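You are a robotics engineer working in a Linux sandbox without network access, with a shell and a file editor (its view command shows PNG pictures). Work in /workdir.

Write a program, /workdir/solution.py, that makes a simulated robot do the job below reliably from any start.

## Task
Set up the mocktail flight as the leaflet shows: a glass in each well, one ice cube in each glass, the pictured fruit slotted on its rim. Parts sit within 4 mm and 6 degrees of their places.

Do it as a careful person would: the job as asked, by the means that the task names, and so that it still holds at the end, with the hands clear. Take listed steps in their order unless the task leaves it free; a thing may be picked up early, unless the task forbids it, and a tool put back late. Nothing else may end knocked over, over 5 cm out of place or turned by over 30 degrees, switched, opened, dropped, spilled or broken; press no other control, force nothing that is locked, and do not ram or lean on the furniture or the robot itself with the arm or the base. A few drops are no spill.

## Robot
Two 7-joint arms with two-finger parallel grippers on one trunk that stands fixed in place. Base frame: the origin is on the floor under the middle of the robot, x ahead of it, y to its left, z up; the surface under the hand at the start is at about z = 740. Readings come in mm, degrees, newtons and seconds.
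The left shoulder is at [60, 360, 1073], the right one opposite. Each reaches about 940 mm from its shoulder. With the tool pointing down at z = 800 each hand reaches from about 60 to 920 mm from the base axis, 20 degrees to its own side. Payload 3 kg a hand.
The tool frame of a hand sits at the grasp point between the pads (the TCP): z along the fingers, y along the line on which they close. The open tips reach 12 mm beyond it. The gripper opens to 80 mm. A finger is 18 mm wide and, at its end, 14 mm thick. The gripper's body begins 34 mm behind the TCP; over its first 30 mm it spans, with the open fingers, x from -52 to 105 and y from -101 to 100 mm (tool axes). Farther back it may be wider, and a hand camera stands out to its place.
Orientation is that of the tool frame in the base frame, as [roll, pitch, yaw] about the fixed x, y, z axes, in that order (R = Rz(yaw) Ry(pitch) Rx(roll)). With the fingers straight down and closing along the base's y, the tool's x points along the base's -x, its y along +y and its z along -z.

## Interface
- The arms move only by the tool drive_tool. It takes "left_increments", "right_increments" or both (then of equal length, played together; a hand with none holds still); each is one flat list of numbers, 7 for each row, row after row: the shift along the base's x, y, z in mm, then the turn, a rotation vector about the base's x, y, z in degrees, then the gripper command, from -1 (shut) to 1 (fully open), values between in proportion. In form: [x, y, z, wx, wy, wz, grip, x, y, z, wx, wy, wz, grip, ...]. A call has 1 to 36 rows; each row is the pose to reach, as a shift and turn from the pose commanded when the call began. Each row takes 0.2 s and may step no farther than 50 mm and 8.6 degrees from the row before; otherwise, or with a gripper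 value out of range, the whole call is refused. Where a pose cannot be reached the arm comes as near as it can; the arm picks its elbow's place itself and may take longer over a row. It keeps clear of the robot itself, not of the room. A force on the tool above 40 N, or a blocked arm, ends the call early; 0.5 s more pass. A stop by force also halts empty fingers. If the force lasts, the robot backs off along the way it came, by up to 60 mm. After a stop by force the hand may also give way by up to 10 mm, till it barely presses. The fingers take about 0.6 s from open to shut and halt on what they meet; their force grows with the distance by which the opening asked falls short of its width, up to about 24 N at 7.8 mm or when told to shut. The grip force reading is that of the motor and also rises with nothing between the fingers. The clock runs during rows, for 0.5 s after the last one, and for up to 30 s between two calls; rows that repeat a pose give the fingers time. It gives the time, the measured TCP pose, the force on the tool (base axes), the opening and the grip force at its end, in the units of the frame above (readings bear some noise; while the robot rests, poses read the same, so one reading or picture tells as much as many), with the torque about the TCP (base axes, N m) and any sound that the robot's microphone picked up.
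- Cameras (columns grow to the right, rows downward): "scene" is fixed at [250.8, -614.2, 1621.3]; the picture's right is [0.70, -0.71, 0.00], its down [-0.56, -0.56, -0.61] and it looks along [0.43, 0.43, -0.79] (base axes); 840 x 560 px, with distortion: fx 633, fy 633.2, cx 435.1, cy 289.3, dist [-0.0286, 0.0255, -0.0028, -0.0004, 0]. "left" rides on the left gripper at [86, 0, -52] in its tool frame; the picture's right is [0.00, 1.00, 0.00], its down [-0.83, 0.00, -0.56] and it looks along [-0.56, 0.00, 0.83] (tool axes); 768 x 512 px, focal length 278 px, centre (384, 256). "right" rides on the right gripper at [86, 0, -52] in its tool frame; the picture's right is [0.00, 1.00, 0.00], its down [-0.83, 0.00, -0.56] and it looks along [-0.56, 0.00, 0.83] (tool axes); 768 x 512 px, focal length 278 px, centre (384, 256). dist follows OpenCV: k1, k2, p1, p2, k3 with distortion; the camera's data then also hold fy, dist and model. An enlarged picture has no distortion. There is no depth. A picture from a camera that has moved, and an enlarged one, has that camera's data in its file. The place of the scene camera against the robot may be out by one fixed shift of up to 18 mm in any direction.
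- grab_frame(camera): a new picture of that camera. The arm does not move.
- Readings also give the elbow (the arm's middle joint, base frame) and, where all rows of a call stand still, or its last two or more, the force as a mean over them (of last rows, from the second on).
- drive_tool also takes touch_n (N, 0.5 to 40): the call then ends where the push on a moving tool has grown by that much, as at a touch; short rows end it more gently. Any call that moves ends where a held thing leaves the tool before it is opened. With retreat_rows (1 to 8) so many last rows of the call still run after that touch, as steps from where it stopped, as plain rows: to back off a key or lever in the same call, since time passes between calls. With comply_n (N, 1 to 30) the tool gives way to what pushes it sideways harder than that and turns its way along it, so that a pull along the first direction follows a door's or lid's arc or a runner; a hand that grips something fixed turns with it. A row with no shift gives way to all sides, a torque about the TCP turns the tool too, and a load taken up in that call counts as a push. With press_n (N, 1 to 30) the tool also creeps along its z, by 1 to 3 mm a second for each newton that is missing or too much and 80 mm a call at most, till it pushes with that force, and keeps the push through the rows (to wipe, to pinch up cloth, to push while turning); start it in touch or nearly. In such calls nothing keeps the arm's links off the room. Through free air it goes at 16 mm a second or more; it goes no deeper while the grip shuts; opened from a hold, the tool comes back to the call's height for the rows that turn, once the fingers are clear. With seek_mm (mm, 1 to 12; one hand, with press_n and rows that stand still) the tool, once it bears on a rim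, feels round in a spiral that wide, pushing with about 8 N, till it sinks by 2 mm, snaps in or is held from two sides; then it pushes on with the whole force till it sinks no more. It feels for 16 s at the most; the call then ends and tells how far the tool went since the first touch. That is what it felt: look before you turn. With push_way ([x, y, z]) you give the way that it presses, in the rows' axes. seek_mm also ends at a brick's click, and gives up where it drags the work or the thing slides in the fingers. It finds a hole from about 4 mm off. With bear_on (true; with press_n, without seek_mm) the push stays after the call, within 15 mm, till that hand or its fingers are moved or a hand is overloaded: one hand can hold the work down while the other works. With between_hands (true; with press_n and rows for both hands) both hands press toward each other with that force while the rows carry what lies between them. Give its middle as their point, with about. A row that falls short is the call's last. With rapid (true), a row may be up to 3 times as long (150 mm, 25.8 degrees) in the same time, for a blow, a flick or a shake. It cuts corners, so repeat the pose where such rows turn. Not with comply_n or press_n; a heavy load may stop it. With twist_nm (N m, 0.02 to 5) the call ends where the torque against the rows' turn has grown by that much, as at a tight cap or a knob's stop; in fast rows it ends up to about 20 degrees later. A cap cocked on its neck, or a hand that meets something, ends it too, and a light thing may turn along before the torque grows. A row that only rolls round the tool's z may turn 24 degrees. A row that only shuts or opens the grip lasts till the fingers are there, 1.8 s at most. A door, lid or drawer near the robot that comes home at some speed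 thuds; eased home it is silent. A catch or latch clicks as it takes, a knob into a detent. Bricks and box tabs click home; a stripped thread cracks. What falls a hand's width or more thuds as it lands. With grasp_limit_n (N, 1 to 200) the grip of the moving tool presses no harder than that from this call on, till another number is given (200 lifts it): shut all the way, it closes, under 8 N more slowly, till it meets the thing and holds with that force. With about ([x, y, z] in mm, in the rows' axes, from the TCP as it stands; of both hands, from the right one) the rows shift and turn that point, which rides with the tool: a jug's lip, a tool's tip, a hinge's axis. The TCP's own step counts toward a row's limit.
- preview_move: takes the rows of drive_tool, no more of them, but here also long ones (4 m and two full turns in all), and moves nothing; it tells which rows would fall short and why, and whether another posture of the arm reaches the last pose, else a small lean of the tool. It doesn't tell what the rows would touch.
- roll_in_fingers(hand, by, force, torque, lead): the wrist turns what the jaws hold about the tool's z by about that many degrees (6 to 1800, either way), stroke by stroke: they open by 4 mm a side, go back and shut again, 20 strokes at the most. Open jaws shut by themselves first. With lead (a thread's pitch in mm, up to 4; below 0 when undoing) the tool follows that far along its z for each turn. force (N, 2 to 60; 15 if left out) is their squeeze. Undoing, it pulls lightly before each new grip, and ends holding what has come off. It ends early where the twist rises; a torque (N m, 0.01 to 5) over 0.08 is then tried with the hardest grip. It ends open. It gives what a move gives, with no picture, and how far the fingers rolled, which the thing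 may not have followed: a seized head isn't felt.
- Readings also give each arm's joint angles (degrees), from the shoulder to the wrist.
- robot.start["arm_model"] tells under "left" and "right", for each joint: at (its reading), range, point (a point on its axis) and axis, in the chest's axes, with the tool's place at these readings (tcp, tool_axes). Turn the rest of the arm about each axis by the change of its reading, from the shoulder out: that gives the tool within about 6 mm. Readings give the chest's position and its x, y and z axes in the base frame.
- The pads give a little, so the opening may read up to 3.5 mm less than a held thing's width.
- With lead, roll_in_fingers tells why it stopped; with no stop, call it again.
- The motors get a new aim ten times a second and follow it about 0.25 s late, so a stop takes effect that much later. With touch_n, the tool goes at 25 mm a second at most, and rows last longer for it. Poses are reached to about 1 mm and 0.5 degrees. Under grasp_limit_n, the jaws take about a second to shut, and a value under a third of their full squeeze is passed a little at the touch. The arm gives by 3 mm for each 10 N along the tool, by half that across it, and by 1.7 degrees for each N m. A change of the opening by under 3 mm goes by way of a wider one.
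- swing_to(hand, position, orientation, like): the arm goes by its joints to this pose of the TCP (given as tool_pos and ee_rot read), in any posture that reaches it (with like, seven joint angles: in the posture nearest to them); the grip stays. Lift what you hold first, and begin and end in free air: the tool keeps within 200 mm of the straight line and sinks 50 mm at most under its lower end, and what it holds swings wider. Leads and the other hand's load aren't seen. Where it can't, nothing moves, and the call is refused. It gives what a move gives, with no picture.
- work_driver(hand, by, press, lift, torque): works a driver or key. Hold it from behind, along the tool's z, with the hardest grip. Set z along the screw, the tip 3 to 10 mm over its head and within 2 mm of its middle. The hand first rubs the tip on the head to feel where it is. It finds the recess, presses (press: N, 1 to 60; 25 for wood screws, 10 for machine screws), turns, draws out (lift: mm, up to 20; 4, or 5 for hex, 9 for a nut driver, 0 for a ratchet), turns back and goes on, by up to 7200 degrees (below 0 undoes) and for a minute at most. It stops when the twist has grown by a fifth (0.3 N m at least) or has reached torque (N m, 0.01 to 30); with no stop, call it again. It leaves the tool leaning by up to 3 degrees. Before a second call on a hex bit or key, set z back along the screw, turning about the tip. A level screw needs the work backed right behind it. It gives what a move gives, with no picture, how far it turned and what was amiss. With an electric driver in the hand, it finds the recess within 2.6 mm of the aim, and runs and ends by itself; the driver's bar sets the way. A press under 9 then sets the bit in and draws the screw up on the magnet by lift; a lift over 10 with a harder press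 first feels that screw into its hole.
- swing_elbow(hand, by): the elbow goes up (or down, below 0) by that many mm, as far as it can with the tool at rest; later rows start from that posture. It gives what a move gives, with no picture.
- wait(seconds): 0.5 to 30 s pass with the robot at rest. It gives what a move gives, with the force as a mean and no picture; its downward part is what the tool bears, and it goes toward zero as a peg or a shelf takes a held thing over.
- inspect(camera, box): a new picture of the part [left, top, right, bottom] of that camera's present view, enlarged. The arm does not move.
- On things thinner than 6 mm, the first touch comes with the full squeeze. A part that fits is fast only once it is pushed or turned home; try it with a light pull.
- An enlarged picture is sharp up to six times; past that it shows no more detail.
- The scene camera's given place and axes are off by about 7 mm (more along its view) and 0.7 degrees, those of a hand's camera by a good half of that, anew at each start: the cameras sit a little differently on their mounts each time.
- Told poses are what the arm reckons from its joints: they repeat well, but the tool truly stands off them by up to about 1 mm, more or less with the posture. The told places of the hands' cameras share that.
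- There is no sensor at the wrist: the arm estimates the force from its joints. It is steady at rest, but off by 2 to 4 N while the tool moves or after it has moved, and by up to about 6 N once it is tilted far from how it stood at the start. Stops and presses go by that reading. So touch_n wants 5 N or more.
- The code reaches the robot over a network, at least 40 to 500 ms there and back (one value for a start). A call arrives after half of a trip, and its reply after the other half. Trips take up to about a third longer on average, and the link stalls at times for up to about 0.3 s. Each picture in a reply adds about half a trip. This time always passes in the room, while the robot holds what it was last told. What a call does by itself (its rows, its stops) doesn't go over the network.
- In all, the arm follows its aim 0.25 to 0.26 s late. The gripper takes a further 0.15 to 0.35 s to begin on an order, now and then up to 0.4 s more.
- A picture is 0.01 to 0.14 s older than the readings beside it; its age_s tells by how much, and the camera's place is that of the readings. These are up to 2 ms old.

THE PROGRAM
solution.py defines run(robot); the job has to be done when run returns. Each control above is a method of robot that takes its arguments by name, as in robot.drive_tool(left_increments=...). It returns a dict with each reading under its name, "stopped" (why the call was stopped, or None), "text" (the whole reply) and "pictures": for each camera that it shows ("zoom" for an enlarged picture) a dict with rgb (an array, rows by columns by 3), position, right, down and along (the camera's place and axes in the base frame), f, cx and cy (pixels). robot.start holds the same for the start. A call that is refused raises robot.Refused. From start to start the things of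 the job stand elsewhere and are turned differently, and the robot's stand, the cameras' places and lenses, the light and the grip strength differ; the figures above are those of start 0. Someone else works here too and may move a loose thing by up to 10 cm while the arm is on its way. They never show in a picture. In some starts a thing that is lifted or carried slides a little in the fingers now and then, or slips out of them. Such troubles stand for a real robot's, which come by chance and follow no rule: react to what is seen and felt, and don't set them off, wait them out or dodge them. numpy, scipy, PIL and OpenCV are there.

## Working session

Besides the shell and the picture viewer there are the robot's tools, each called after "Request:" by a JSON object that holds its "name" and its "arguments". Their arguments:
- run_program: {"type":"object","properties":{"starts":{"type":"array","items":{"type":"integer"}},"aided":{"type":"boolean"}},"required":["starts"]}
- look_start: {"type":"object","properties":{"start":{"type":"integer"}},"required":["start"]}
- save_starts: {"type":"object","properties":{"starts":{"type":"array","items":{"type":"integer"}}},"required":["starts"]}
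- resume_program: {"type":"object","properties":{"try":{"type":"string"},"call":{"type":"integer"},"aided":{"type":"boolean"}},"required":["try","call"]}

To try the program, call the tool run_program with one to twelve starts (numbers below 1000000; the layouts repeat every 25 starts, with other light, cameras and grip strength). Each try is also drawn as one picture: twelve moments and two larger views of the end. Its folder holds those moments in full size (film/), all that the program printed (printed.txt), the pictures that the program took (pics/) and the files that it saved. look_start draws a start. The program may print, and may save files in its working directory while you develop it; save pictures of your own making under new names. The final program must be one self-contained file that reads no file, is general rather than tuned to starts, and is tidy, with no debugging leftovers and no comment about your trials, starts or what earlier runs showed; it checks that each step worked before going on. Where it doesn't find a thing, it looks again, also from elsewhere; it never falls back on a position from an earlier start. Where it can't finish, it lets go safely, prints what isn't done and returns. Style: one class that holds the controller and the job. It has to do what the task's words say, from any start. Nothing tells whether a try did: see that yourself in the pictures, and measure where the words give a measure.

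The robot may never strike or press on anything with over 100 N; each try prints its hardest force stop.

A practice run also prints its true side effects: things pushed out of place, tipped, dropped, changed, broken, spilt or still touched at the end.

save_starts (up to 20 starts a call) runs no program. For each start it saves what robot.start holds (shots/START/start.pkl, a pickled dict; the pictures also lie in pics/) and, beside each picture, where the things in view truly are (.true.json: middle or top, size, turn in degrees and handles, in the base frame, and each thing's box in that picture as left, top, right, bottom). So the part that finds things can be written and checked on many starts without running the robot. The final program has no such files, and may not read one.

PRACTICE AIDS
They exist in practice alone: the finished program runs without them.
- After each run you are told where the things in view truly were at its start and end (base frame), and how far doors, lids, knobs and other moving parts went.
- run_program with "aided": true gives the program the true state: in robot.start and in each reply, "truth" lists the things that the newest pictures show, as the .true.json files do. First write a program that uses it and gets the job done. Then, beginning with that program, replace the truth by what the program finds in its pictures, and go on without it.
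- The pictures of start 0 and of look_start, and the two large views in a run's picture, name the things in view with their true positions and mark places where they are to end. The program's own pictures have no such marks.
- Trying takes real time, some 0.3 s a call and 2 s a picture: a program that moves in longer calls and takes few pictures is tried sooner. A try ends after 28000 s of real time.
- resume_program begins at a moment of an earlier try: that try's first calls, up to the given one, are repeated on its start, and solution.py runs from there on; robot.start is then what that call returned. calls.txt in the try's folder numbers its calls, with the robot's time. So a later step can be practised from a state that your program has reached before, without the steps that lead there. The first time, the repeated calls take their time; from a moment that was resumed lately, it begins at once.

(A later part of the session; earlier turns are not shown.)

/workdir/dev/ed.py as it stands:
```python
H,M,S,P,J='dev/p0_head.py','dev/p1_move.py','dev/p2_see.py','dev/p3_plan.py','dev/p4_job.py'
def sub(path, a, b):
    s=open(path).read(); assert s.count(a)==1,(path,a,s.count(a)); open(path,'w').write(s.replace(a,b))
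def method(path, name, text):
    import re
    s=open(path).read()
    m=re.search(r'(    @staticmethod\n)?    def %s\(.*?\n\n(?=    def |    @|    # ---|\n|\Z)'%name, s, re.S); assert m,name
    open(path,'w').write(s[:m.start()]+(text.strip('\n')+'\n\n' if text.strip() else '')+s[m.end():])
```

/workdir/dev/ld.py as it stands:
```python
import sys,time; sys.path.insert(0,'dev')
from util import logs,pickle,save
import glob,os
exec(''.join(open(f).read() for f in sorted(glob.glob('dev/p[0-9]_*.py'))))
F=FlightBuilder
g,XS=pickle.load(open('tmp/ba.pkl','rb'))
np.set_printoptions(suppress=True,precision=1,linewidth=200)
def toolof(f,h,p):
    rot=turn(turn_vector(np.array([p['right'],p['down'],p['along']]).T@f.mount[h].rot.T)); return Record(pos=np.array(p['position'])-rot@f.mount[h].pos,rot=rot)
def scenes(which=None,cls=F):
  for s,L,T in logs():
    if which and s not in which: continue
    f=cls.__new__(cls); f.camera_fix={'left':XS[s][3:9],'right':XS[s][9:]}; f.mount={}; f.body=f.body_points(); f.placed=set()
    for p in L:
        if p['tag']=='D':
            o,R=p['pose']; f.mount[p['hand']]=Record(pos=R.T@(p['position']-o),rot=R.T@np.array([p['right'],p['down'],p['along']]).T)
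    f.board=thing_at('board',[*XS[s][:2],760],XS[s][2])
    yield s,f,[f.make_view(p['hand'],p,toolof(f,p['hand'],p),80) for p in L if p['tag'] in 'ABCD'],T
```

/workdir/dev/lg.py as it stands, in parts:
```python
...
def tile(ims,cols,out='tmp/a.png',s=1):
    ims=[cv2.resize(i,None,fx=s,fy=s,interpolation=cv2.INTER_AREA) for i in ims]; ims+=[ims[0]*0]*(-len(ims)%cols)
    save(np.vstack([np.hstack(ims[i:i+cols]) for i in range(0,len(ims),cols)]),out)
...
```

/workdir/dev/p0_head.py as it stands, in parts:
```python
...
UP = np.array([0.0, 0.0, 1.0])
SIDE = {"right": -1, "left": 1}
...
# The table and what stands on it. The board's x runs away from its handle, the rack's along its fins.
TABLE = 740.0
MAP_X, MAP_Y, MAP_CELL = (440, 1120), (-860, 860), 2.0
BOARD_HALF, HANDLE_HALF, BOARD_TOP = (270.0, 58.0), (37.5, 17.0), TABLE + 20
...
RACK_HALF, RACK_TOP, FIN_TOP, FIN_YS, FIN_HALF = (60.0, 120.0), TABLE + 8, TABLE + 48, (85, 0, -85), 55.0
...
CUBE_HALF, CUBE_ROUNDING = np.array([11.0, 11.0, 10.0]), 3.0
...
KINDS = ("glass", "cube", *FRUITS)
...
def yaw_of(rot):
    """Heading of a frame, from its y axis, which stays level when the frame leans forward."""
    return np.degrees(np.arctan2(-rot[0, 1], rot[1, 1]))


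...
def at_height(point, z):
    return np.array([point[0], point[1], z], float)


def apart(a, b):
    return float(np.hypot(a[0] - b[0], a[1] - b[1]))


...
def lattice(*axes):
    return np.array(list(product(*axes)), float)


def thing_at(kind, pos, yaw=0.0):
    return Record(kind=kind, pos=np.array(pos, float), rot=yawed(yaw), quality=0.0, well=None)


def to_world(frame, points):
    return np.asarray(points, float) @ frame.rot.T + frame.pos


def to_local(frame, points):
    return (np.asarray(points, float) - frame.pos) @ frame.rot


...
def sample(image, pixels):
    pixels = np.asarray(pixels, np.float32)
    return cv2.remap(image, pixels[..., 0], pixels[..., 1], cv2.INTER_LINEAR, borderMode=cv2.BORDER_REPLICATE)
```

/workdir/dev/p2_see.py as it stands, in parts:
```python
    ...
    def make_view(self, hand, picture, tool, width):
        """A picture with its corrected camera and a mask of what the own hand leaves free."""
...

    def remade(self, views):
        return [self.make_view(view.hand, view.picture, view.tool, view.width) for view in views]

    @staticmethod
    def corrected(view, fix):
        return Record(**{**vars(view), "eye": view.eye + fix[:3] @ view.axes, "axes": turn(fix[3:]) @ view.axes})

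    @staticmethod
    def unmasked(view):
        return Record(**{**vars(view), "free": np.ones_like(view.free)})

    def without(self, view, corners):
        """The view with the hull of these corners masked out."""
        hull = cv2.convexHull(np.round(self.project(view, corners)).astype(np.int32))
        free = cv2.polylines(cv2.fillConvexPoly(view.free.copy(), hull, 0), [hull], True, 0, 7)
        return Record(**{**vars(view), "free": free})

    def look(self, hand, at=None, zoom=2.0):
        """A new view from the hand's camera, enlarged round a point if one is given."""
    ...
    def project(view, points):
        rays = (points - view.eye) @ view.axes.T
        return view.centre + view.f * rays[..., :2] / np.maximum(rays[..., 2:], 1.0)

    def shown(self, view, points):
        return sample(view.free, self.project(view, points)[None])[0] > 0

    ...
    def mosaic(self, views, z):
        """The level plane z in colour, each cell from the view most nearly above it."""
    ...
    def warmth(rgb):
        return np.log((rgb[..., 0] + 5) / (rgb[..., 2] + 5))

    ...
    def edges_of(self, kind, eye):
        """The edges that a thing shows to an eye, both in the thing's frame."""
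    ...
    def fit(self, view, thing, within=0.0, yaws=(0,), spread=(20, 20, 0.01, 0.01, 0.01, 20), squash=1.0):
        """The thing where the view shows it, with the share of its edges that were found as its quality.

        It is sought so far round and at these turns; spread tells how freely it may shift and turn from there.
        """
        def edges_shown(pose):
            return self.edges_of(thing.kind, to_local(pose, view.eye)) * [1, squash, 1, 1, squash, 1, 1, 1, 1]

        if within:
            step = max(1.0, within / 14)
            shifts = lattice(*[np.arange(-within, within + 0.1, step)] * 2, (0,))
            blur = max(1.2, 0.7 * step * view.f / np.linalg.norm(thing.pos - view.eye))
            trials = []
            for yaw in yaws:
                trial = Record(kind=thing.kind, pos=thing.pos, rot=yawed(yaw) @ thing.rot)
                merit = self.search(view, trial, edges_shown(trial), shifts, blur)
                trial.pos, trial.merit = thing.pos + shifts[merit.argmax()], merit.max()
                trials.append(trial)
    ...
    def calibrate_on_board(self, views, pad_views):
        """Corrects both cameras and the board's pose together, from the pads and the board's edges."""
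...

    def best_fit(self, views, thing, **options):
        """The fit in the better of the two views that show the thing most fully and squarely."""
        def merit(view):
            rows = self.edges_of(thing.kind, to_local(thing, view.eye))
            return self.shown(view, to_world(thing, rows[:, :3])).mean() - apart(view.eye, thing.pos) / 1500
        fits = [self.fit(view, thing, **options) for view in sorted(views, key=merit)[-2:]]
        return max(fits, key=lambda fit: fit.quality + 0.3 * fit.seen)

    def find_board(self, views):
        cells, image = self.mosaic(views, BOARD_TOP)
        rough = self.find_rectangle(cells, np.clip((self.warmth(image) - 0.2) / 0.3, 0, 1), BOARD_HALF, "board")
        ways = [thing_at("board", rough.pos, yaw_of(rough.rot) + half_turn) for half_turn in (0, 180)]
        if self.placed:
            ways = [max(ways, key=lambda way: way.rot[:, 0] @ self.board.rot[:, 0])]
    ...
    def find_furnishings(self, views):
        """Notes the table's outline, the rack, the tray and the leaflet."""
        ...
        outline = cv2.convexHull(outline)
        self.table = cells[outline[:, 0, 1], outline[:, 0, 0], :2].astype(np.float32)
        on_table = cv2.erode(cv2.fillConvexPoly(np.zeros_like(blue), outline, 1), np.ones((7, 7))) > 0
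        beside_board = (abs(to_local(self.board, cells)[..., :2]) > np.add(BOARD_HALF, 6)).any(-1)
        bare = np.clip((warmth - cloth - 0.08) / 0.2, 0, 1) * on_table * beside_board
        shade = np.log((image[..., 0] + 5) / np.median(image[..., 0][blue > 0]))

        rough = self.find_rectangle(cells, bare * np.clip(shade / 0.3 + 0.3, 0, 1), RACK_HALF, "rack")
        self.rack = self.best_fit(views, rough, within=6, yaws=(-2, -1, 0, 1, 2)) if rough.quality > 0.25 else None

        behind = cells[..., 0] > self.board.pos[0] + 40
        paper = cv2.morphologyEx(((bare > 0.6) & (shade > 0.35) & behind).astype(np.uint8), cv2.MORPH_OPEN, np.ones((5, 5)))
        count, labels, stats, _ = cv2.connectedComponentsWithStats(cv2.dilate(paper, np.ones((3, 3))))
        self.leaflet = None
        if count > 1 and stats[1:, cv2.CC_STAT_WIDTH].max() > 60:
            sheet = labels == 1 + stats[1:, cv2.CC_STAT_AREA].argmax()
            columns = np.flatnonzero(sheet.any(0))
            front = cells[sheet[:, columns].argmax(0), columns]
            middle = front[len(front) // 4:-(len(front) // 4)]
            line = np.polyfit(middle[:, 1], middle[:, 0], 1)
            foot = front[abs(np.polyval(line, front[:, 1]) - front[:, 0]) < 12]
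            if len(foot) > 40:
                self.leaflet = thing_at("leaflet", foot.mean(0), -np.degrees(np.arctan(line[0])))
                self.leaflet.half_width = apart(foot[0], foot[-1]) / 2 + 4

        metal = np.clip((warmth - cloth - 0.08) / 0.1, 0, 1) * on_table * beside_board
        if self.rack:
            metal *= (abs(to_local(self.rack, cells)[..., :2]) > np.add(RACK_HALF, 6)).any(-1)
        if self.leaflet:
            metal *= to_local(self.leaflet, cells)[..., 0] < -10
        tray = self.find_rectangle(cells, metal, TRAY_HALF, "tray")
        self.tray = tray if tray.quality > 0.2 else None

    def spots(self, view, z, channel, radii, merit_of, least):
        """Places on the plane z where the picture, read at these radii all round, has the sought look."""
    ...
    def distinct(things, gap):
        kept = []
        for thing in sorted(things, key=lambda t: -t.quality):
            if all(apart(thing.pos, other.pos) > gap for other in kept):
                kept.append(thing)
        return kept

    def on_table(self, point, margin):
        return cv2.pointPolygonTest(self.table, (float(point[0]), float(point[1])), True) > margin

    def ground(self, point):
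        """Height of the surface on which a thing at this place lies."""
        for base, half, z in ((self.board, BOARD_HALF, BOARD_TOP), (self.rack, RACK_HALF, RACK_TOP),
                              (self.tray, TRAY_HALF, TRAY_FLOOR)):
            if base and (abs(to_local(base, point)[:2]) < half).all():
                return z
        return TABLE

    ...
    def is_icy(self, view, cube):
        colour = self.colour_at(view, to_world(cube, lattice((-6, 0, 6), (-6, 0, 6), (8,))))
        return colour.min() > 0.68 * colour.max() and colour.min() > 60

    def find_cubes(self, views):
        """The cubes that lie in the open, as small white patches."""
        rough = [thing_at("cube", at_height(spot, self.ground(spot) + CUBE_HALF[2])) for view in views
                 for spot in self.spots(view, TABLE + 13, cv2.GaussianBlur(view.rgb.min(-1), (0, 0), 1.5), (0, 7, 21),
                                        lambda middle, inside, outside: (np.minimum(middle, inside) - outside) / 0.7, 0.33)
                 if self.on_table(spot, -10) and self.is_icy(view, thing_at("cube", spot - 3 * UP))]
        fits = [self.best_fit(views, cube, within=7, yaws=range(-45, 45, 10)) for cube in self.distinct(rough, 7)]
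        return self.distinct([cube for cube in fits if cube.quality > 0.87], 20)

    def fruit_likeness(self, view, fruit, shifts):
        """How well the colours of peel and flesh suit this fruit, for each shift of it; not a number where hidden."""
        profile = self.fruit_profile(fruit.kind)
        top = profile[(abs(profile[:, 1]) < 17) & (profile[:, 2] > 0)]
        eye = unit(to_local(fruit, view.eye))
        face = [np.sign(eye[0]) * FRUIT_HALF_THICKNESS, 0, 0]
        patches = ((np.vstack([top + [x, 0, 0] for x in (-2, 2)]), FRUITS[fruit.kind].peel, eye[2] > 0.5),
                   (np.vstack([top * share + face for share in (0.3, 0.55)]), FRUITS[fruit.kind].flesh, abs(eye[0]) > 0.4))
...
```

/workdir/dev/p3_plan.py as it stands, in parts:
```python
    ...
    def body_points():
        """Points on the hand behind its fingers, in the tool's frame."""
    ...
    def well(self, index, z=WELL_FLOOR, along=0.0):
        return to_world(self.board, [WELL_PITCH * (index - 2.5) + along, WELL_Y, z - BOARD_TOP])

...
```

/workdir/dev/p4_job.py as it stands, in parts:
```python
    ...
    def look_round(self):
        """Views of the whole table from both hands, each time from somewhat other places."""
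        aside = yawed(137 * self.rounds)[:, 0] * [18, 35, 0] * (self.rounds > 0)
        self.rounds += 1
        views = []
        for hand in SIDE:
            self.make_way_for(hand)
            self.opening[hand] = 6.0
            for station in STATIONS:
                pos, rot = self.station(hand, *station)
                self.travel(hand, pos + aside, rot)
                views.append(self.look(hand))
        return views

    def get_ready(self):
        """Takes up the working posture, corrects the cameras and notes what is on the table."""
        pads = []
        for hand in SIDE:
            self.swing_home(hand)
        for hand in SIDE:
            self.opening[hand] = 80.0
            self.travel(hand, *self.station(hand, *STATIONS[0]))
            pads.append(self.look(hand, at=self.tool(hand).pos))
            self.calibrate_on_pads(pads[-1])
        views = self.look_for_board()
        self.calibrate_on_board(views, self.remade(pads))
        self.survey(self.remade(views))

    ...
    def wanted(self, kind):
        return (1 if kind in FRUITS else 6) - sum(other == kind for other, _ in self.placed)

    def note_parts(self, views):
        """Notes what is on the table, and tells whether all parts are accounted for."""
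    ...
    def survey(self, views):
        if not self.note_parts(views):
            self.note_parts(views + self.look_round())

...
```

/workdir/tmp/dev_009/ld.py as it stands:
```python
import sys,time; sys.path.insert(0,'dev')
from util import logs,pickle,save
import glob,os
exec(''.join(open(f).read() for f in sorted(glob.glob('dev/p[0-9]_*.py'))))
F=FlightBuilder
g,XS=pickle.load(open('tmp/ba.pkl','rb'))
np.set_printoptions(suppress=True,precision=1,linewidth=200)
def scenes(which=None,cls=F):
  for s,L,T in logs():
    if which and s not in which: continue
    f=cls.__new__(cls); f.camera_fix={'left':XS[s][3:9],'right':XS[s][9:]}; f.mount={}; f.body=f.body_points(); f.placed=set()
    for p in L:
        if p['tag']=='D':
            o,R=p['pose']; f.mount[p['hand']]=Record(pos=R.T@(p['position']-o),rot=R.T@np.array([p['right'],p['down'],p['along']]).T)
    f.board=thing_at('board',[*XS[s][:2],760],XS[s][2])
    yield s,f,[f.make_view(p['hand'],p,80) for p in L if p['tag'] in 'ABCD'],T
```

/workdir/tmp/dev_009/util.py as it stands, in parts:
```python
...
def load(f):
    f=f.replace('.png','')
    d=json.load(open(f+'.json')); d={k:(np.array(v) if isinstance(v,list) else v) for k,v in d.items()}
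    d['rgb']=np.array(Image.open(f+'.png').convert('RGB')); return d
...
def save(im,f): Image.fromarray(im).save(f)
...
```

View /workdir/tmp/a.png

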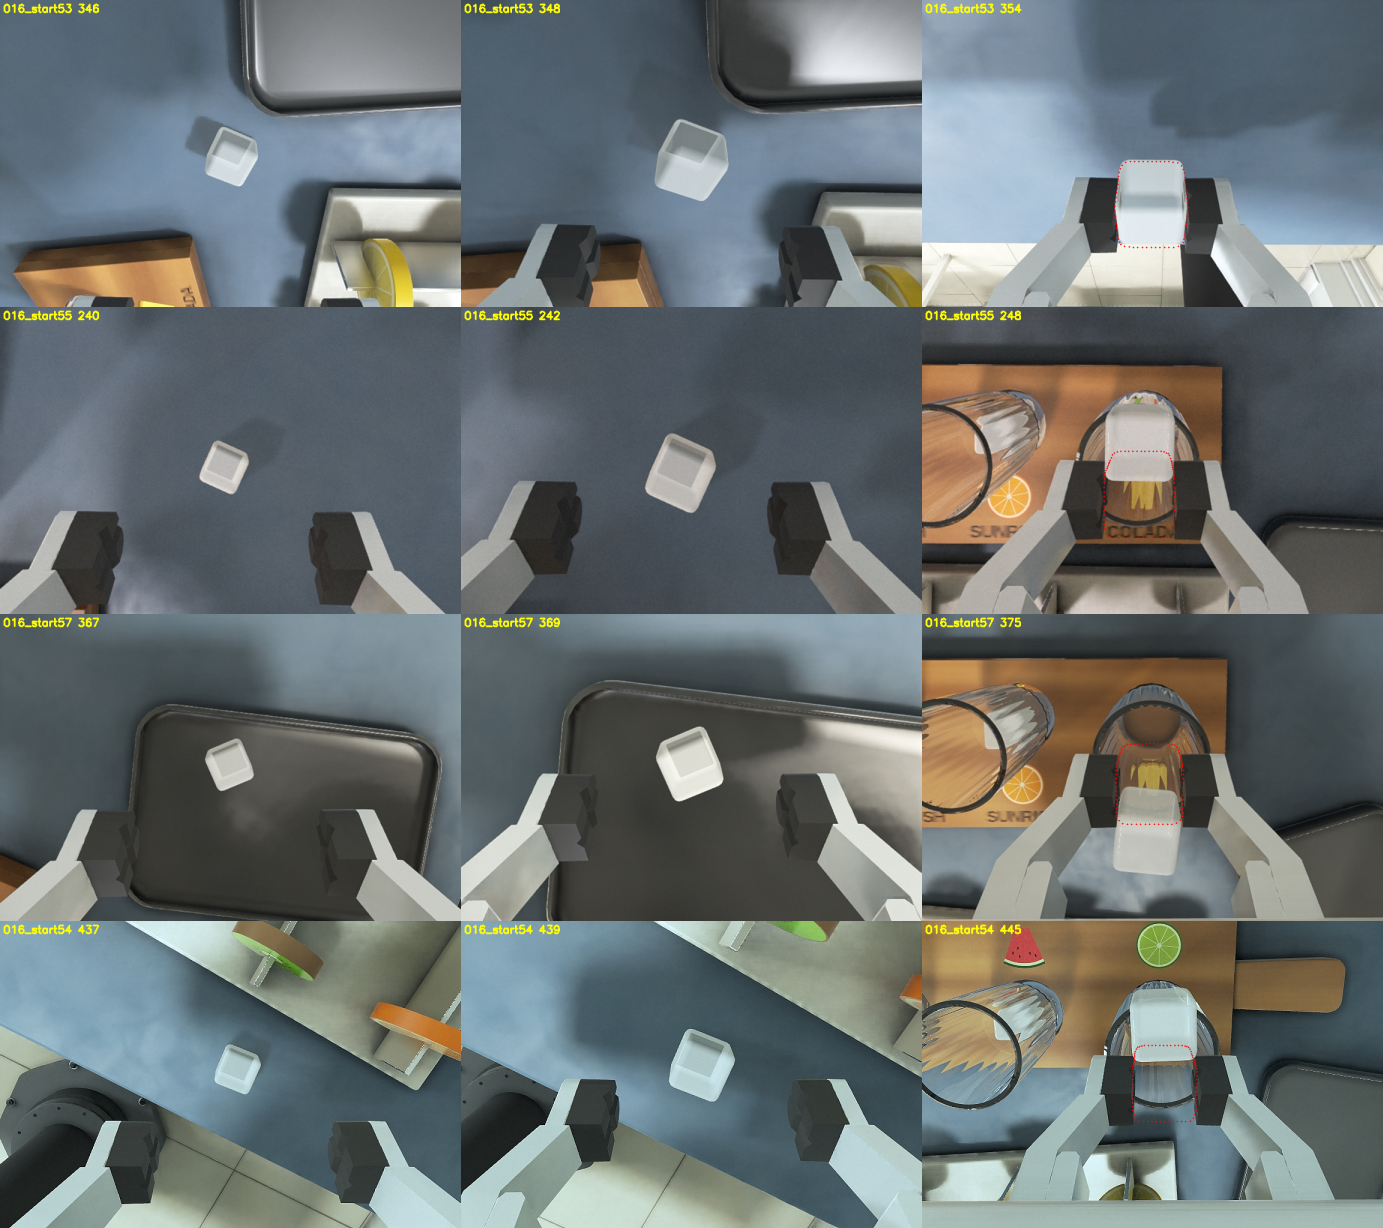

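```bash
cd /workdir; cat > dev/cg.py <<'E'
import re,glob,sys,numpy as np
for d in sorted(glob.glob(f'runs/{sys.argv[1]}*')):
    try: L=open(d+'/dbg.txt').read().split('\n')
    except OSError: continue
    cur=None
    def out():
        if cur and (abs(cur.get('slant',0))>6 or 'tr' in cur or cur['rise']<10): print(*[f'{k}={v}' for k,v in cur.items()])
    for l in L:
        m=re.match(r'(\d+) t\d+ PICK\w* (\w+) \[(.*)\] (\w+) h(\S+) t(\d+) rise(\S+) c(\S+)',l)
        if m:
            out(); cur=dict(run=d[5:],n=m[1],at=' '.join(m[3].split()),h=float(m[5]),t=int(m[6]),rise=float(m[7]),c=m[8]) if m[2]=='cube' else None
        if cur is None: continue
        m=re.match(r'\s+\d+ spot cube .* y(\S+) l0',l)
        if m and 'w' not in cur: cur['slant']=round((cur['h']-float(m[1])+45)%90-45)
        m=re.match(r'  w(\S+)',l)
        if m: cur.setdefault('w',m[1])
        m=re.match(r'\s+(\d+) look_at_load cube q(\S+) s(\S+) .* l(\S+) moved\[(.*?)\](.*)',l)
        if m: cur['mv']=' '.join(m[5].split())
        if l.startswith('**') and 'tr' not in cur and ('slip' in l or 'badly' in l or 'missed' in l or 'get there' in l): cur['tr']=l[20:50]
    out()
E
python3 dev/cg.py 016; python3 dev/cg.py 01[0-2] | grep tr=; grep -h "SURVEY\|\*\* [a-z]" runs/016_start{50,54,60}/dbg.txt | cut -c1-90
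```

```text
run=016_start51 n=195 at=783. -521. 750. h=-63.0 t=29 rise=10.0 c=0.2 slant=39 w=46.8
run=016_start51 n=303 at=745. -366. 750. h=-143.0 t=29 rise=10.0 c=2.7 slant=-12 w=21.8 mv=-0.2 0.1 -0.5
run=016_start51 n=349 at=748. -314. 750. h=-149.0 t=24 rise=10.0 c=2.8 slant=-14 w=22.0 mv=1.6 -0.2 -0.8
run=016_start52 n=158 at=528. -302. 750. h=8.0 t=29 rise=10.0 c=2.5 slant=-11 w=21.8 mv=5.8 -0.2 -0.2
run=016_start53 n=312 at=862. -232. 750. h=24.0 t=38 rise=10.0 c=5.0 slant=-25 w=21.7 mv=-6.8 -0.9 1.2
run=016_start53 n=344 at=803. -234. 750. h=-89.0 t=0 rise=7.0 c=4.3 slant=25 w=21.7 mv=-7.3 0.3 2.7 tr=it lies badly in the fingers
run=016_start54 n=250 at=629. -450. 750. h=-17.0 t=29 rise=10.0 c=0.1 slant=-2 w=24.6 tr=the cube slipped out of the fi
run=016_start54 n=310 at=712. -70. 750. h=-1.0 t=29 rise=10.0 c=0.0 slant=0 w=35.1 tr=the right hand did not get the
run=016_start54 n=435 at=559. -191. 750. h=28.0 t=24 rise=10.0 c=3.6 slant=22 w=21.4 mv=3.4 1.5 5. tr=it lies badly in the fingers
run=016_start54 n=502 at=578. -179. 750. h=31.0 t=29 rise=10.0 c=0.3 slant=-1 w=32.8 tr=the right hand did not get the
run=016_start54 n=558 at=578. -179. 750. h=32.0 t=29 rise=10.0 c=0.3 slant=0 w=37.1 tr=the right hand did not get the
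run=016_start55 n=130 at=547. -352. 750. h=-36.0 t=42 rise=10.0 c=3.0 slant=12 w=21.8 mv=-3.9 -0.1 -0.4
run=016_start55 n=238 at=933. -394. 750. h=0.0 t=34 rise=10.0 c=5.1 slant=24 w=21.8 mv=9.6 -4.4 2.2 tr=it lies badly in the fingers
run=016_start57 n=334 at=624. -337. 754. h=-69.0 t=24 rise=10.0 c=2.4 slant=-12 w=21.7 mv=-0.8 0.2 -0.9
run=016_start57 n=365 at=680. -395. 754. h=-74.0 t=29 rise=10.0 c=6.0 slant=-23 w=21.3 mv=6.4 -6.7 -0.4 tr=it lies badly in the fingers
run=016_start58 n=149 at=860. -372. 750. h=-44.0 t=34 rise=10.0 c=1.9 slant=-12 w=21.8 tr=the cube slipped out of the fi
run=016_start58 n=294 at=796. -414. 750. h=-53.0 t=29 rise=10.0 c=0.2 slant=0 w=0.0 tr=the fingers missed the cube
run=016_start58 n=350 at=541. -460. 750. h=-4.0 t=24 rise=10.0 c=5.6 slant=-24 w=21.8 mv=-2.8 -0.5 -0.5
run=016_start58 n=371 at=679. -543. 754. h=-113.0 t=24 rise=18.0 c=8.4 slant=14 w=21.3 mv=1.9 0.7 -0.4
run=016_start59 n=199 at=866. -518. 750. h=-38.0 t=29 rise=10.0 c=0.0 slant=0 w=21.8 tr=the cube slipped out of the fi
run=016_start59 n=318 at=650. 1. 750. h=90.0 t=29 rise=10.0 c=1.0 slant=-40 w=47.0
run=016_start60 n=269 at=583. -322. 750. h=-10.0 t=42 rise=10.0 c=2.6 slant=1 w=21.9 tr=the cube slipped out of the fi
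run=016_start60 n=438 at=819. -361. 750. h=-28.0 t=29 rise=10.0 c=6.1 slant=24 w=21.9 mv=0.1 0.1 -1.1
run=016_start60 n=479 at=782. -198. 750. h=2.0 t=0 rise=7.0 c=4.5 slant=-12 w=21.9 mv=1.4 0.1 -0.9
run=016_start62 n=208 at=840. -463. 750. h=-4.0 t=34 rise=10.0 c=0.2 slant=-1 w=21.9 tr=the cube slipped out of the fi
run=016_start62 n=245 at=844. -459. 750. h=0.0 t=29 rise=10.0 c=0.0 slant=0 w=21.9 tr=the cube slipped out of the fi
run=012_start37 n=184 at=635. -675. 750. h=-67.0 t=42 rise=10.0 c=0.8 slant=-2 w=21.8 tr=it slipped out of the fingers
27 SURVEY board[843.  -3.] y82 q0.00 glass6 cube5 fruit6 placed0 rack1 tray1 leaf1
48 SURVEY board[843.  -3.] y82 q0.00 glass6 cube5 fruit6 placed0 rack1 tray1 leaf1
** cube for well 1: none is to be seen
392 SURVEY board[843.  -3.] y82 q0.83 glass0 cube1 fruit6 placed11 rack1 tray1 leaf1
27 SURVEY board[869. -77.] y85 q0.00 glass6 cube5 fruit2 placed0 rack1 tray1 leaf1
48 SURVEY board[869. -77.] y85 q0.00 glass6 cube5 fruit3 placed0 rack1 tray1 leaf1
** cube for well 3: the cube slipped out of the fingers
285 SURVEY board[869. -77.] y85 q0.83 glass0 cube3 fruit4 placed9 rack1 tray1 leaf1
307 SURVEY board[869. -77.] y85 q0.83 glass0 cube3 fruit4 placed9 rack1 tray1 leaf1
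** cube for well 3: the right hand did not get there (out of reach)
340 SURVEY board[869. -77.] y85 q0.83 glass0 cube2 fruit3 placed9 rack1 tray1 leaf1
362 SURVEY board[869. -77.] y85 q0.83 glass0 cube2 fruit2 placed9 rack1 tray1 leaf1
** cube for well 1: none is to be seen
432 SURVEY board[869. -77.] y85 q0.79 glass0 cube1 fruit6 placed11 rack1 tray1 leaf1
** cube for well 1: it lies badly in the fingers
477 SURVEY board[869. -77.] y85 q0.83 glass0 cube1 fruit3 placed11 rack1 tray1 leaf1
499 SURVEY board[869. -77.] y85 q0.83 glass0 cube1 fruit2 placed11 rack1 tray1 leaf1
** cube for well 1: the right hand did not get there (stopped in row 5 (right hand): the f
533 SURVEY board[869. -77.] y85 q0.82 glass0 cube1 fruit3 placed11 rack1 tray1 leaf1
555 SURVEY board[869. -77.] y85 q0.82 glass0 cube1 fruit3 placed11 rack1 tray1 leaf1
** cube for well 1: the right hand did not get there (stopped in row 5 (right hand): the f
27 SURVEY board[894. 113.] y-89 q0.00 glass6 cube5 fruit6 placed0 rack1 tray1 leaf1
48 SURVEY board[894. 113.] y-89 q0.00 glass6 cube6 fruit6 placed0 rack1 tray1 leaf1
93 SURVEY board[855. 113.] y-88 q0.99 glass6 cube5 fruit6 placed0 rack1 tray1 leaf1
115 SURVEY board[855. 113.] y-88 q0.99 glass6 cube5 fruit6 placed0 rack1 tray1 leaf1
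** glass for well 5: the glass is not where it was
160 SURVEY board[856. 113.] y-87 q0.96 glass5 cube5 fruit6 placed1 rack1 tray1 leaf1
182 SURVEY board[856. 113.] y-87 q0.96 glass5 cube4 fruit6 placed1 rack1 tray1 leaf1
** cube for well 1: the cube slipped out of the fingers
303 SURVEY board[855. 113.] y-87 q0.81 glass0 cube6 fruit6 placed6 rack1 tray1 leaf1
** cube for well 1: the board is not where it was
348 SURVEY board[855. 113.] y-88 q0.79 glass0 cube5 fruit6 placed6 rack1 tray1 leaf1
370 SURVEY board[855. 113.] y-88 q0.79 glass0 cube4 fruit6 placed6 rack1 tray1 leaf1
** cube for well 5: none is to be seen
546 SURVEY board[856. 113.] y-87 q0.74 glass0 cube1 fruit6 placed10 rack1 tray1 leaf1
568 SURVEY board[856. 113.] y-87 q0.74 glass0 cube1 fruit6 placed10 rack1 tray1 leaf1
** cube for well 6: none is to be seen
631 SURVEY board[855. 114.] y-87 q0.80 glass0 cube0 fruit6 placed11 rack1 tray1 leaf1
653 SURVEY board[855. 114.] y-87 q0.80 glass0 cube0 fruit6 placed11 rack1 tray1 leaf1
** cube for well 6: none is to be seen
```

```bash
cd /workdir; cat > dev/sv.py <<'E'
# collect survey rounds -> tmp/rounds.pkl
exec(open('dev/lg.py').read())
R=[]
for d in sorted(glob.glob('runs/0*')):
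    if int(d[5:8])<12 or not os.path.exists(d+'/log.pkl'): continue
    L,E=pickle.load(open(d+'/log.pkl','rb')); n=8 if int(d[5:8])<16 else 10
    idx=[k for k,l in enumerate(L) if l['by']=='look_round']
    for a in range(0,len(idx)-n+1,n):
        k=min(idx[a+n-1]+1,len(L)-1)
        R.append(dict(run=d[5:],n=L[idx[a+n-1]]['n'],first=a==0,state=L[k]['state'],looks=[{x:L[i][x] for x in ('hand','tool','width','picture')} for i in idx[a:a+n]]))
pickle.dump(R,open('tmp/rounds.pkl','wb')); print(len(R))
E
python3 dev/sv.py; cat >> dev/lg.py <<'E'
def rounds(sel=lambda r:True):
    for r in pickle.load(open('tmp/rounds.pkl','rb')):
        if not sel(r): continue
        f=F.__new__(F); f.astray=set(); vars(f).update(pickle.loads(r['state'])); f.body=f.body_points(); V=[]
        for l in r['looks']:
            p=dict(l['picture']); p['rgb']=cv2.imdecode(p['rgb'],1)[...,::-1].copy()
            v=f.make_view(l['hand'],p,l['tool'],l['width']); v.run='runs/'+r['run']; v.n=r['n']; V.append(v)
        yield r,f,V
def crop(f,v,p,h=40):
    u=np.clip(f.project(v,np.array(p,float)).astype(int),0,[767,511]); return np.pad(v.picture['rgb'],((h,h),(h,h),(0,0)))[u[1]:u[1]+2*h,u[0]:u[0]+2*h].copy()
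E
cat > tmp/q.py <<'E'
exec(open('dev/lg.py').read())
ims=[];M=[]
for run,n,cs in (('016_start54',27,[(559,-191)]),('016_start50',27,[(544,-202)]),('016_start60',93,[(594,-106),(583,-322)])):
  for r,f,V in rounds(lambda r:(r['run'],r['n'])==(run,n)):
    f.find_furnishings(V); print(run,'rack',f.rack.pos,yaw_of(f.rack.rot),f.rack.quality,'tray',f.tray.pos,yaw_of(f.tray.rot),[ (c.pos[:2],round(c.quality,2)) for c in f.find_cubes(V)])
    cells,im=f.mosaic(V,RACK_TOP); M.append(np.uint8(im[::-1,::-1][90:]))
    for c in cs:
        k=thing_at('cube',[*c,750]); print(c,f.on_table(c,-10),f.ground(k.pos)); row=[]
        for v in sorted(V,key=lambda v:apart(v.eye,c))[:7]:
            sp=f.spots(v, TABLE + 13, cv2.GaussianBlur(v.rgb.min(-1), (0, 0), 1.5), (0, 7, 21),lambda middle, inside, outside: (np.minimum(middle, inside) - outside) / 0.7, 0.33)
            x=f.fit(v,k,within=7,yaws=range(-45,45,10)); print('   ',v.eye.round(),[s[:2] for s in sp if apart(s,c)<12],x.pos[:2],'q%.2f s%.2f'%(x.quality,x.seen),f.is_icy(v,k)); ims.append(crop(f,v,k.pos))
tile(ims,7,s=2.2); tile(M,1,'tmp/b.png')
E
OMP_NUM_THREADS=1 python3 tmp/q.py | sed 's/array//g; s/np.float64//g'
```

```text
100
016_start54 rack [1034.   165.3  748. ] 3.4901160274973253 0.16216216216216217 tray [ 500. -334.  748.] -89.99999999999999 [(([ 608.1, -400.8]), (1.0)), (([ 618.4, -523.4]), (1.0)), (([ 853.3, -543.9]), (1.0)), (([ 629.4, -452. ]), (1.0)), (([ 594.1, -360.5]), (1.0)), (([713. , -69.9]), (0.92))]
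(559, -191) True 740.0
    [ 668. -255. 1037.] [([ 555.6, -189.1])] [ 558.8 -191.2] q0.80 s1.00 True
    [ 708. -125. 1053.] [] [ 559.5 -190.8] q1.00 s0.35 True
    [ 797. -110. 1065.] [] [ 564.6 -184.6] q0.20 s0.05 True
    [ 742. -475. 1051.] [([ 555.4, -185.6])] [ 559.3 -191.2] q0.74 s1.00 True
    [ 808. -425. 1066.] [] [ 552. -198.] q0.00 s0.00 True
    [ 711.  129. 1042.] [([ 556.2, -193.9])] [ 558.2 -191.3] q1.00 s1.00 True
    [ 802.  115. 1054.] [([ 555.6, -195.3])] [ 558.8 -190.7] q1.00 s1.00 True
016_start50 rack [ 647.2 -205.4  748. ] -3.548523479893884 0.6071428571428571 tray [ 650. -456.  748.] -0.0 [(([ 622., -561.]), (1.0)), (([ 831. , -487.9]), (1.0)), (([ 894.3, -488.2]), (1.0)), (([ 641.4, -416.3]), (1.0)), (([ 528.8, -382.2]), (1.0))]
(544, -202) True 740.0
    [ 673. -259. 1033.] [([ 533.4, -203. ])] [ 535.5 -198.7] q0.61 s1.00 True
    [ 714. -129. 1050.] [] [ 544.  -202.1] q0.93 s0.35 True
    [ 804. -115. 1064.] [] [ 544.4 -202.8] q0.40 s0.12 True
    [ 745. -481. 1049.] [([ 539.7, -197.3])] [ 543.7 -202.8] q0.74 s1.00 True
    [ 813. -431. 1063.] [] [ 537. -209.] q0.00 s0.00 True
    [ 712.  126. 1043.] [([ 542.3, -206.3])] [ 543.2 -202. ] q1.00 s1.00 True
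    [ 803.  112. 1057.] [([ 541.7, -207.9])] [ 543.6 -201.9] q1.00 s1.00 True
016_start60 rack [684.7 -87.7 748. ] 0.14087513817513556 0.6470588235294118 tray [ 710.9 -320.4  748. ] 4.5 [(([ 782.3, -198.4]), (1.0)), (([ 818.5, -360.2]), (1.0)), (([ 650.8, -431.8]), (1.0)), (([666.7,  58.1]), (1.0)), (([ 582. , -322.2]), (0.95))]
(594, -106) True 740.0
    [ 716. -163. 1056.] [([ 585.4, -105.2])] [ 586.4 -102.3] q0.44 s1.00 True
    [ 676. -295. 1038.] [([592.3, -99.8])] [ 593.1 -105.9] q0.84 s1.00 True
    [ 804. -150. 1069.] [] [ 587. -113.] q0.00 s0.00 True
    [ 717.   98. 1048.] [([ 593.2, -107.1])] [ 593.9 -105.2] q1.00 s1.00 True
    [ 807.   82. 1061.] [([ 588.1, -107.5])] [ 593.6 -104.6] q0.95 s1.00 True
    [ 674.  228. 1029.] [([ 592.6, -108.3])] [ 593.5 -104.9] q0.97 s1.00 True
    [ 814. -466. 1069.] [] [ 587. -113.] q0.00 s0.00 True
(583, -322) True 740.0
    [ 676. -295. 1038.] [([ 579.3, -321.8])] [ 582.5 -322.2] q0.92 s1.00 True
    [ 716. -163. 1056.] [([ 580.4, -324.2])] [ 582.  -322.2] q0.96 s1.00 True
    [ 747. -516. 1053.] [([ 576.9, -318.5])] [ 581.6 -318.9] q0.38 s1.00 True
    [ 814. -466. 1069.] [] [ 576. -329.] q0.00 s0.00 True
    [ 804. -150. 1069.] [] [ 583.1 -322.1] q0.60 s0.15 True
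    [ 717.   98. 1048.] [] [ 583. -322.] q0.40 s0.11 True
    [ 807.   82. 1061.] [] [ 582.8 -320.9] q1.00 s0.42 True
```

View /workdir/tmp/a.png

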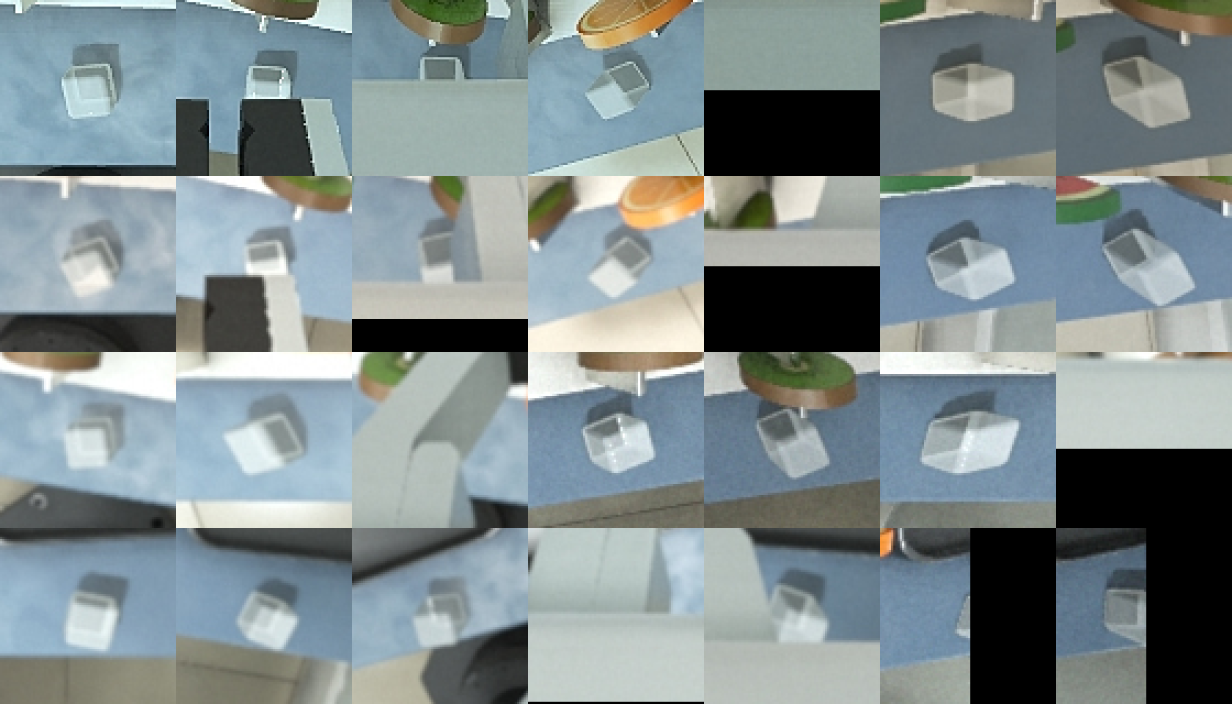

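View /workdir/tmp/b.png

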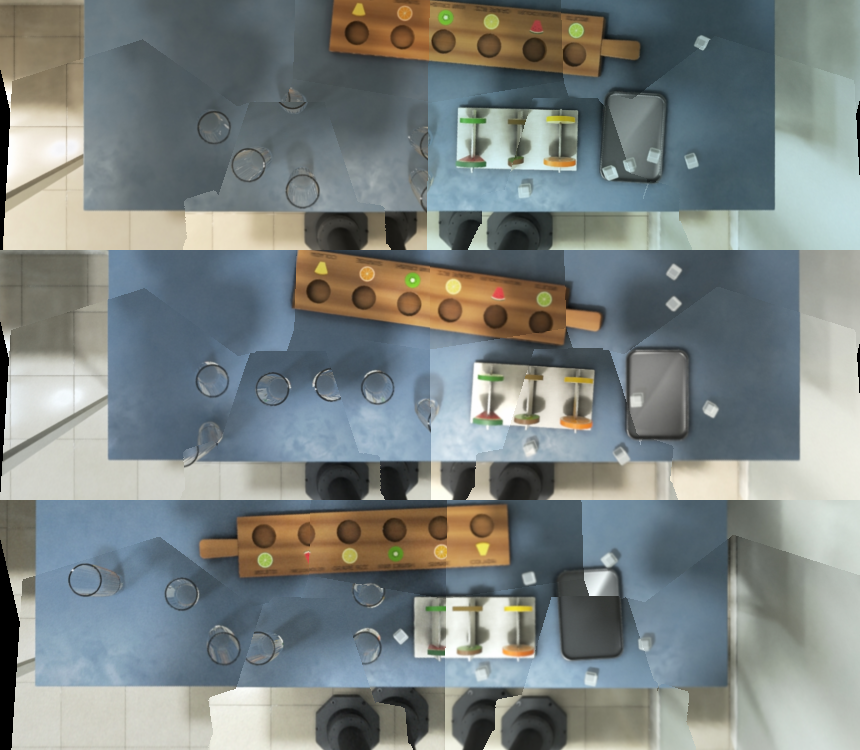

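```bash
cd /workdir; cat > tmp/q.py <<'E'
exec(open('dev/lg.py').read())
np.set_printoptions(precision=2)
A=[]
for r,f,V in rounds(lambda r:r['first']):
    out=[]
    for h in SIDE:
        W=[v for v in V if v.hand==h]
        P=np.array([np.median(v.rgb[-45:-5,250:520].reshape(-1,3),0) for v in W]); p=np.log(P/P[:,1:2]).mean(0); sd=np.log(P/P[:,1:2]).std(0)
        cells,im=f.mosaic(W,TABLE); m=(abs(cells[...,0]-720)<130)&(abs(cells[...,1])<450)&(im.sum(-1)>0); c=im[m]; c=c[f.warmth(c)<np.percentile(f.warmth(c),50)]; c=np.median(np.log(c/c[:,1:2]),0)
        out+=[p[0],p[2],c[0],c[2],sd.max(),P.mean()/255]
    A.append(out)
A=np.array(A); B=np.vstack([A[:,:6],A[:,6:]])
print('mean',B.mean(0),'sd',B.std(0),'max',B.max(0)); print('cloth-palm sd',(B[:,2:4]-B[:,:2]).std(0)); D=A[:,:6]-A[:,6:]; print('L-R cloth',D[:,2:4].std(0),'after',(D[:,2:4]-D[:,:2]).std(0))
save(np.hstack([V[0].picture['rgb'],V[-2].picture['rgb']])[::2,::2],'tmp/a.png')
E
OMP_NUM_THREADS=1 python3 tmp/q.py
```

```text
mean [-0.03 -0.01 -0.15  0.12  0.03  0.67] sd [0.04 0.05 0.04 0.04 0.02 0.07] max [ 0.07  0.16 -0.02  0.27  0.08  0.79]
cloth-palm sd [0.02 0.03]
L-R cloth [0.05 0.04] after [0.03 0.03]
```

View /workdir/tmp/a.png

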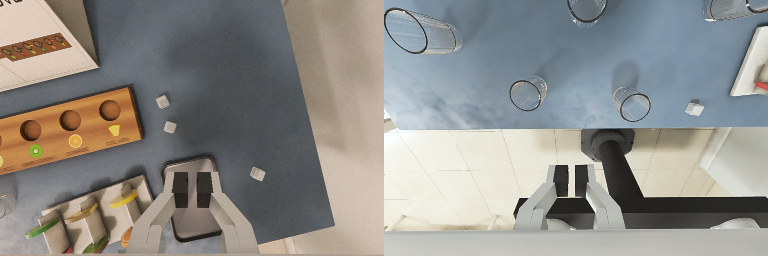

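```bash
cd /workdir; cat > tmp/e.py <<'E'
exec(open('dev/ed.py').read())
method(S,'remade','''
    def remade(self, views):
        return [self.balanced(self.make_view(view.hand, view.picture, view.tool, view.width)) for view in views]

    def balanced(self, view):
        """The view with its colour cast taken out, going by the table's blue top."""
        points = lattice(range(590, 900, 10), range(-560, 561, 10), (TABLE,))
        colours = sample(view.rgb, self.project(view, points[self.shown(view, points)])[None])[0]
        warmth = self.warmth(colours)
        blue = np.median(colours[warmth <= np.percentile(warmth, 40)], axis=0) + 1
        return Record(**{**vars(view), "rgb": view.rgb * np.float32(TABLE_HUE) * blue[1] / blue})

    @staticmethod
    def whitened(view):
        """The view in greys that are the lighter the whiter a thing is, which sets ice off from all round it."""
        whiteness = 1.5 * view.rgb.min(-1) - 0.5 * view.rgb.max(-1)
        return Record(**{**vars(view), "rgb": cv2.merge([np.maximum(whiteness, 0)] * 3)})
''')
sub(J,'views.append(self.look(hand))','views.append(self.balanced(self.look(hand)))')
sub(J,'self.calibrate_on_board(views, self.remade(pads))\n        self.survey(self.remade(views))','self.calibrate_on_board(views, [self.remade(view) for view in pads])\n        self.survey([self.balanced(self.remade(view)) for view in views])')
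sub(S,'''    def remade(self, views):
        return [self.balanced(self.make_view(view.hand, view.picture, view.tool, view.width)) for view in views]''','''    def remade(self, view):
        return self.make_view(view.hand, view.picture, view.tool, view.width)''')
sub(H,'TABLE = 740.0\n','TABLE, TABLE_HUE = 740.0, (0.85, 1.0, 1.14)\n')
sub(S,'''        if within:
            step = max(1.0, within / 14)''','''        if thing.kind == "cube":
            view = self.whitened(view)
        if within:
            step = max(1.0, within / 14)''')
method(S,'best_fit','''
    def best_fit(self, views, thing, **options):
        """The best fit among the views that show the thing most fully and squarely, marked down if no other agrees."""
        def merit(view):
            rows = self.edges_of(thing.kind, to_local(thing, view.eye))
            return self.shown(view, to_world(thing, rows[:, :3])).mean() - apart(view.eye, thing.pos) / 1500

        fits = [self.fit(view, thing, **options) for view in sorted(views, key=merit)[::-1][:4]]
        best = max(fits, key=lambda fit: fit.quality + 0.3 * fit.seen)
        second = max((fit.quality for fit in fits if fit is not best and apart(fit.pos, best.pos) < 4), default=0.3)
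        best.quality = (2 * best.quality + second) / 3
        return best
''')
sub(S,'''        self.rack = self.best_fit(views, rough, within=6, yaws=(-2, -1, 0, 1, 2)) if rough.quality > 0.25 else None
''','''        rack = self.best_fit(views, rough, within=6, yaws=(-2, -1, 0, 1, 2))
        if rough.quality > 0.25 and rack.quality > 0.35:
            self.rack = rack
''')
sub(S,'''        self.tray = tray if tray.quality > 0.2 else None''','''        if tray.quality > 0.2:
            self.tray = tray''')
sub(S,'''        self.leaflet = None
        if count''','''        if count''')
method(S,'find_cubes','''
    def find_cubes(self, views):
        """The cubes that lie in the open, as small white patches."""
        def patch_merit(middle, inside, outside):
            return (np.minimum(middle, inside) - outside) / 0.7

        rough = []
        for view in views:
            whiteness = cv2.GaussianBlur(self.whitened(view).rgb[..., 0], (0, 0), 1.5)
            rough += [thing_at("cube", at_height(spot, self.ground(spot) + CUBE_HALF[2]))
                      for spot in self.spots(view, TABLE + 13, whiteness, (0, 7, 21), patch_merit, 0.36)
                      if self.on_table(spot, -10) and self.is_icy(view, thing_at("cube", spot - 3 * UP))]
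        fits = [self.best_fit(views, cube, within=7, yaws=range(-45, 45, 10)) for cube in self.distinct(rough, 7)]
        self.cands = self.distinct(fits, 20)
        return self.distinct([cube for cube in fits if cube.quality > 0.85], 20)
''')
E
python3 tmp/e.py; cat > dev/ev.py <<'E'
exec(open('dev/lg.py').read())
part=int(sys.argv[1]); O=[]; k=[0]
def sel(r): k[0]+=1; return k[0]%2==part and (len(sys.argv)<3 or eval(sys.argv[2]))
for r,f,V in rounds(sel):
    t=time.time(); V=[f.balanced(v) for v in V]; f.rack=f.tray=f.leaflet=None
    b=f.find_board(V); f.note_parts(V)
    G=[f.well(i) for kk,i in f.placed if kk=='glass']
    O.append(dict(run=r['run'],n=r['n'],t=time.time()-t,board=b,rack=f.rack,tray=f.tray,leaflet=f.leaflet,table=f.table,loose=f.loose,wanted={x:f.wanted(x) for x in KINDS},cands=[c for c in f.cands if all(apart(c.pos,g)>30 for g in G)]))
pickle.dump(O,open(f'tmp/ev{part}.pkl','wb'))
E
cat > dev/evs.py <<'E'
exec(open('dev/lg.py').read())
O=sorted(sum((pickle.load(open(f'tmp/ev{p}.pkl','rb')) for p in (0,1)),[]),key=lambda o:(int(o['run'][9:])%25,o['run'],o['n']))
print(len(O),'time',np.mean([o['t'] for o in O]))
for o in O:
    same=[x for x in O if int(x['run'][9:])%25==int(o['run'][9:])%25]; m=[]
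    if not o['board'] or o['board'].quality<.6: m.append(f"board {o['board'] and round(o['board'].quality,2)}")
    for k in ('rack','tray','leaflet'):
        if not o[k]: m.append('no '+k); continue
        d=apart(o[k].pos,np.median([x[k].pos for x in same if x[k]],0))
        if d>(25 if k=='leaflet' else 5) or (k=='rack' and o[k].quality<.45) or (k=='tray' and o[k].quality<.35): m.append(f'{k} off {d:.0f} q{o[k].quality:.2f}')
    w=o['wanted']; ks=[p.kind for p in o['loose']]
    m+=[f'{k}-{w[k]-ks.count(k)}' for k in w if w[k]>ks.count(k)]
    q=[c.quality for c in o['cands']]+[0]*8; n=w['cube']
    if (n and q[n-1]<.93) or q[n]>.78: m.append('cubeq '+' '.join(f"{c.pos[:2].round()}{c.quality:.2f}" for c in o['cands'][max(0,n-1):n+1])+f' n{n}')
    m+=[f'{p.kind}q{p.quality:.2f}' for p in o['loose'] if p.quality<.7]
    e=np.r_[o['table'].min(0),o['table'].max(0)[1]]; me=np.median([np.r_[x['table'].min(0),x['table'].max(0)[1]] for x in same],0)
    if abs(e-me).max()>15: m.append(f'table {e} {me}')
    if m: print(o['run'],o['n'],*m,sep=' | ')
E
export OMP_NUM_THREADS=1; (python3 dev/ev.py 0 & python3 dev/ev.py 1; wait); python3 dev/evs.py
```

```text
Still running in the background as job /tmp/bash_jobs.1000/99a53cc6c1d6 (pid 4701).
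```

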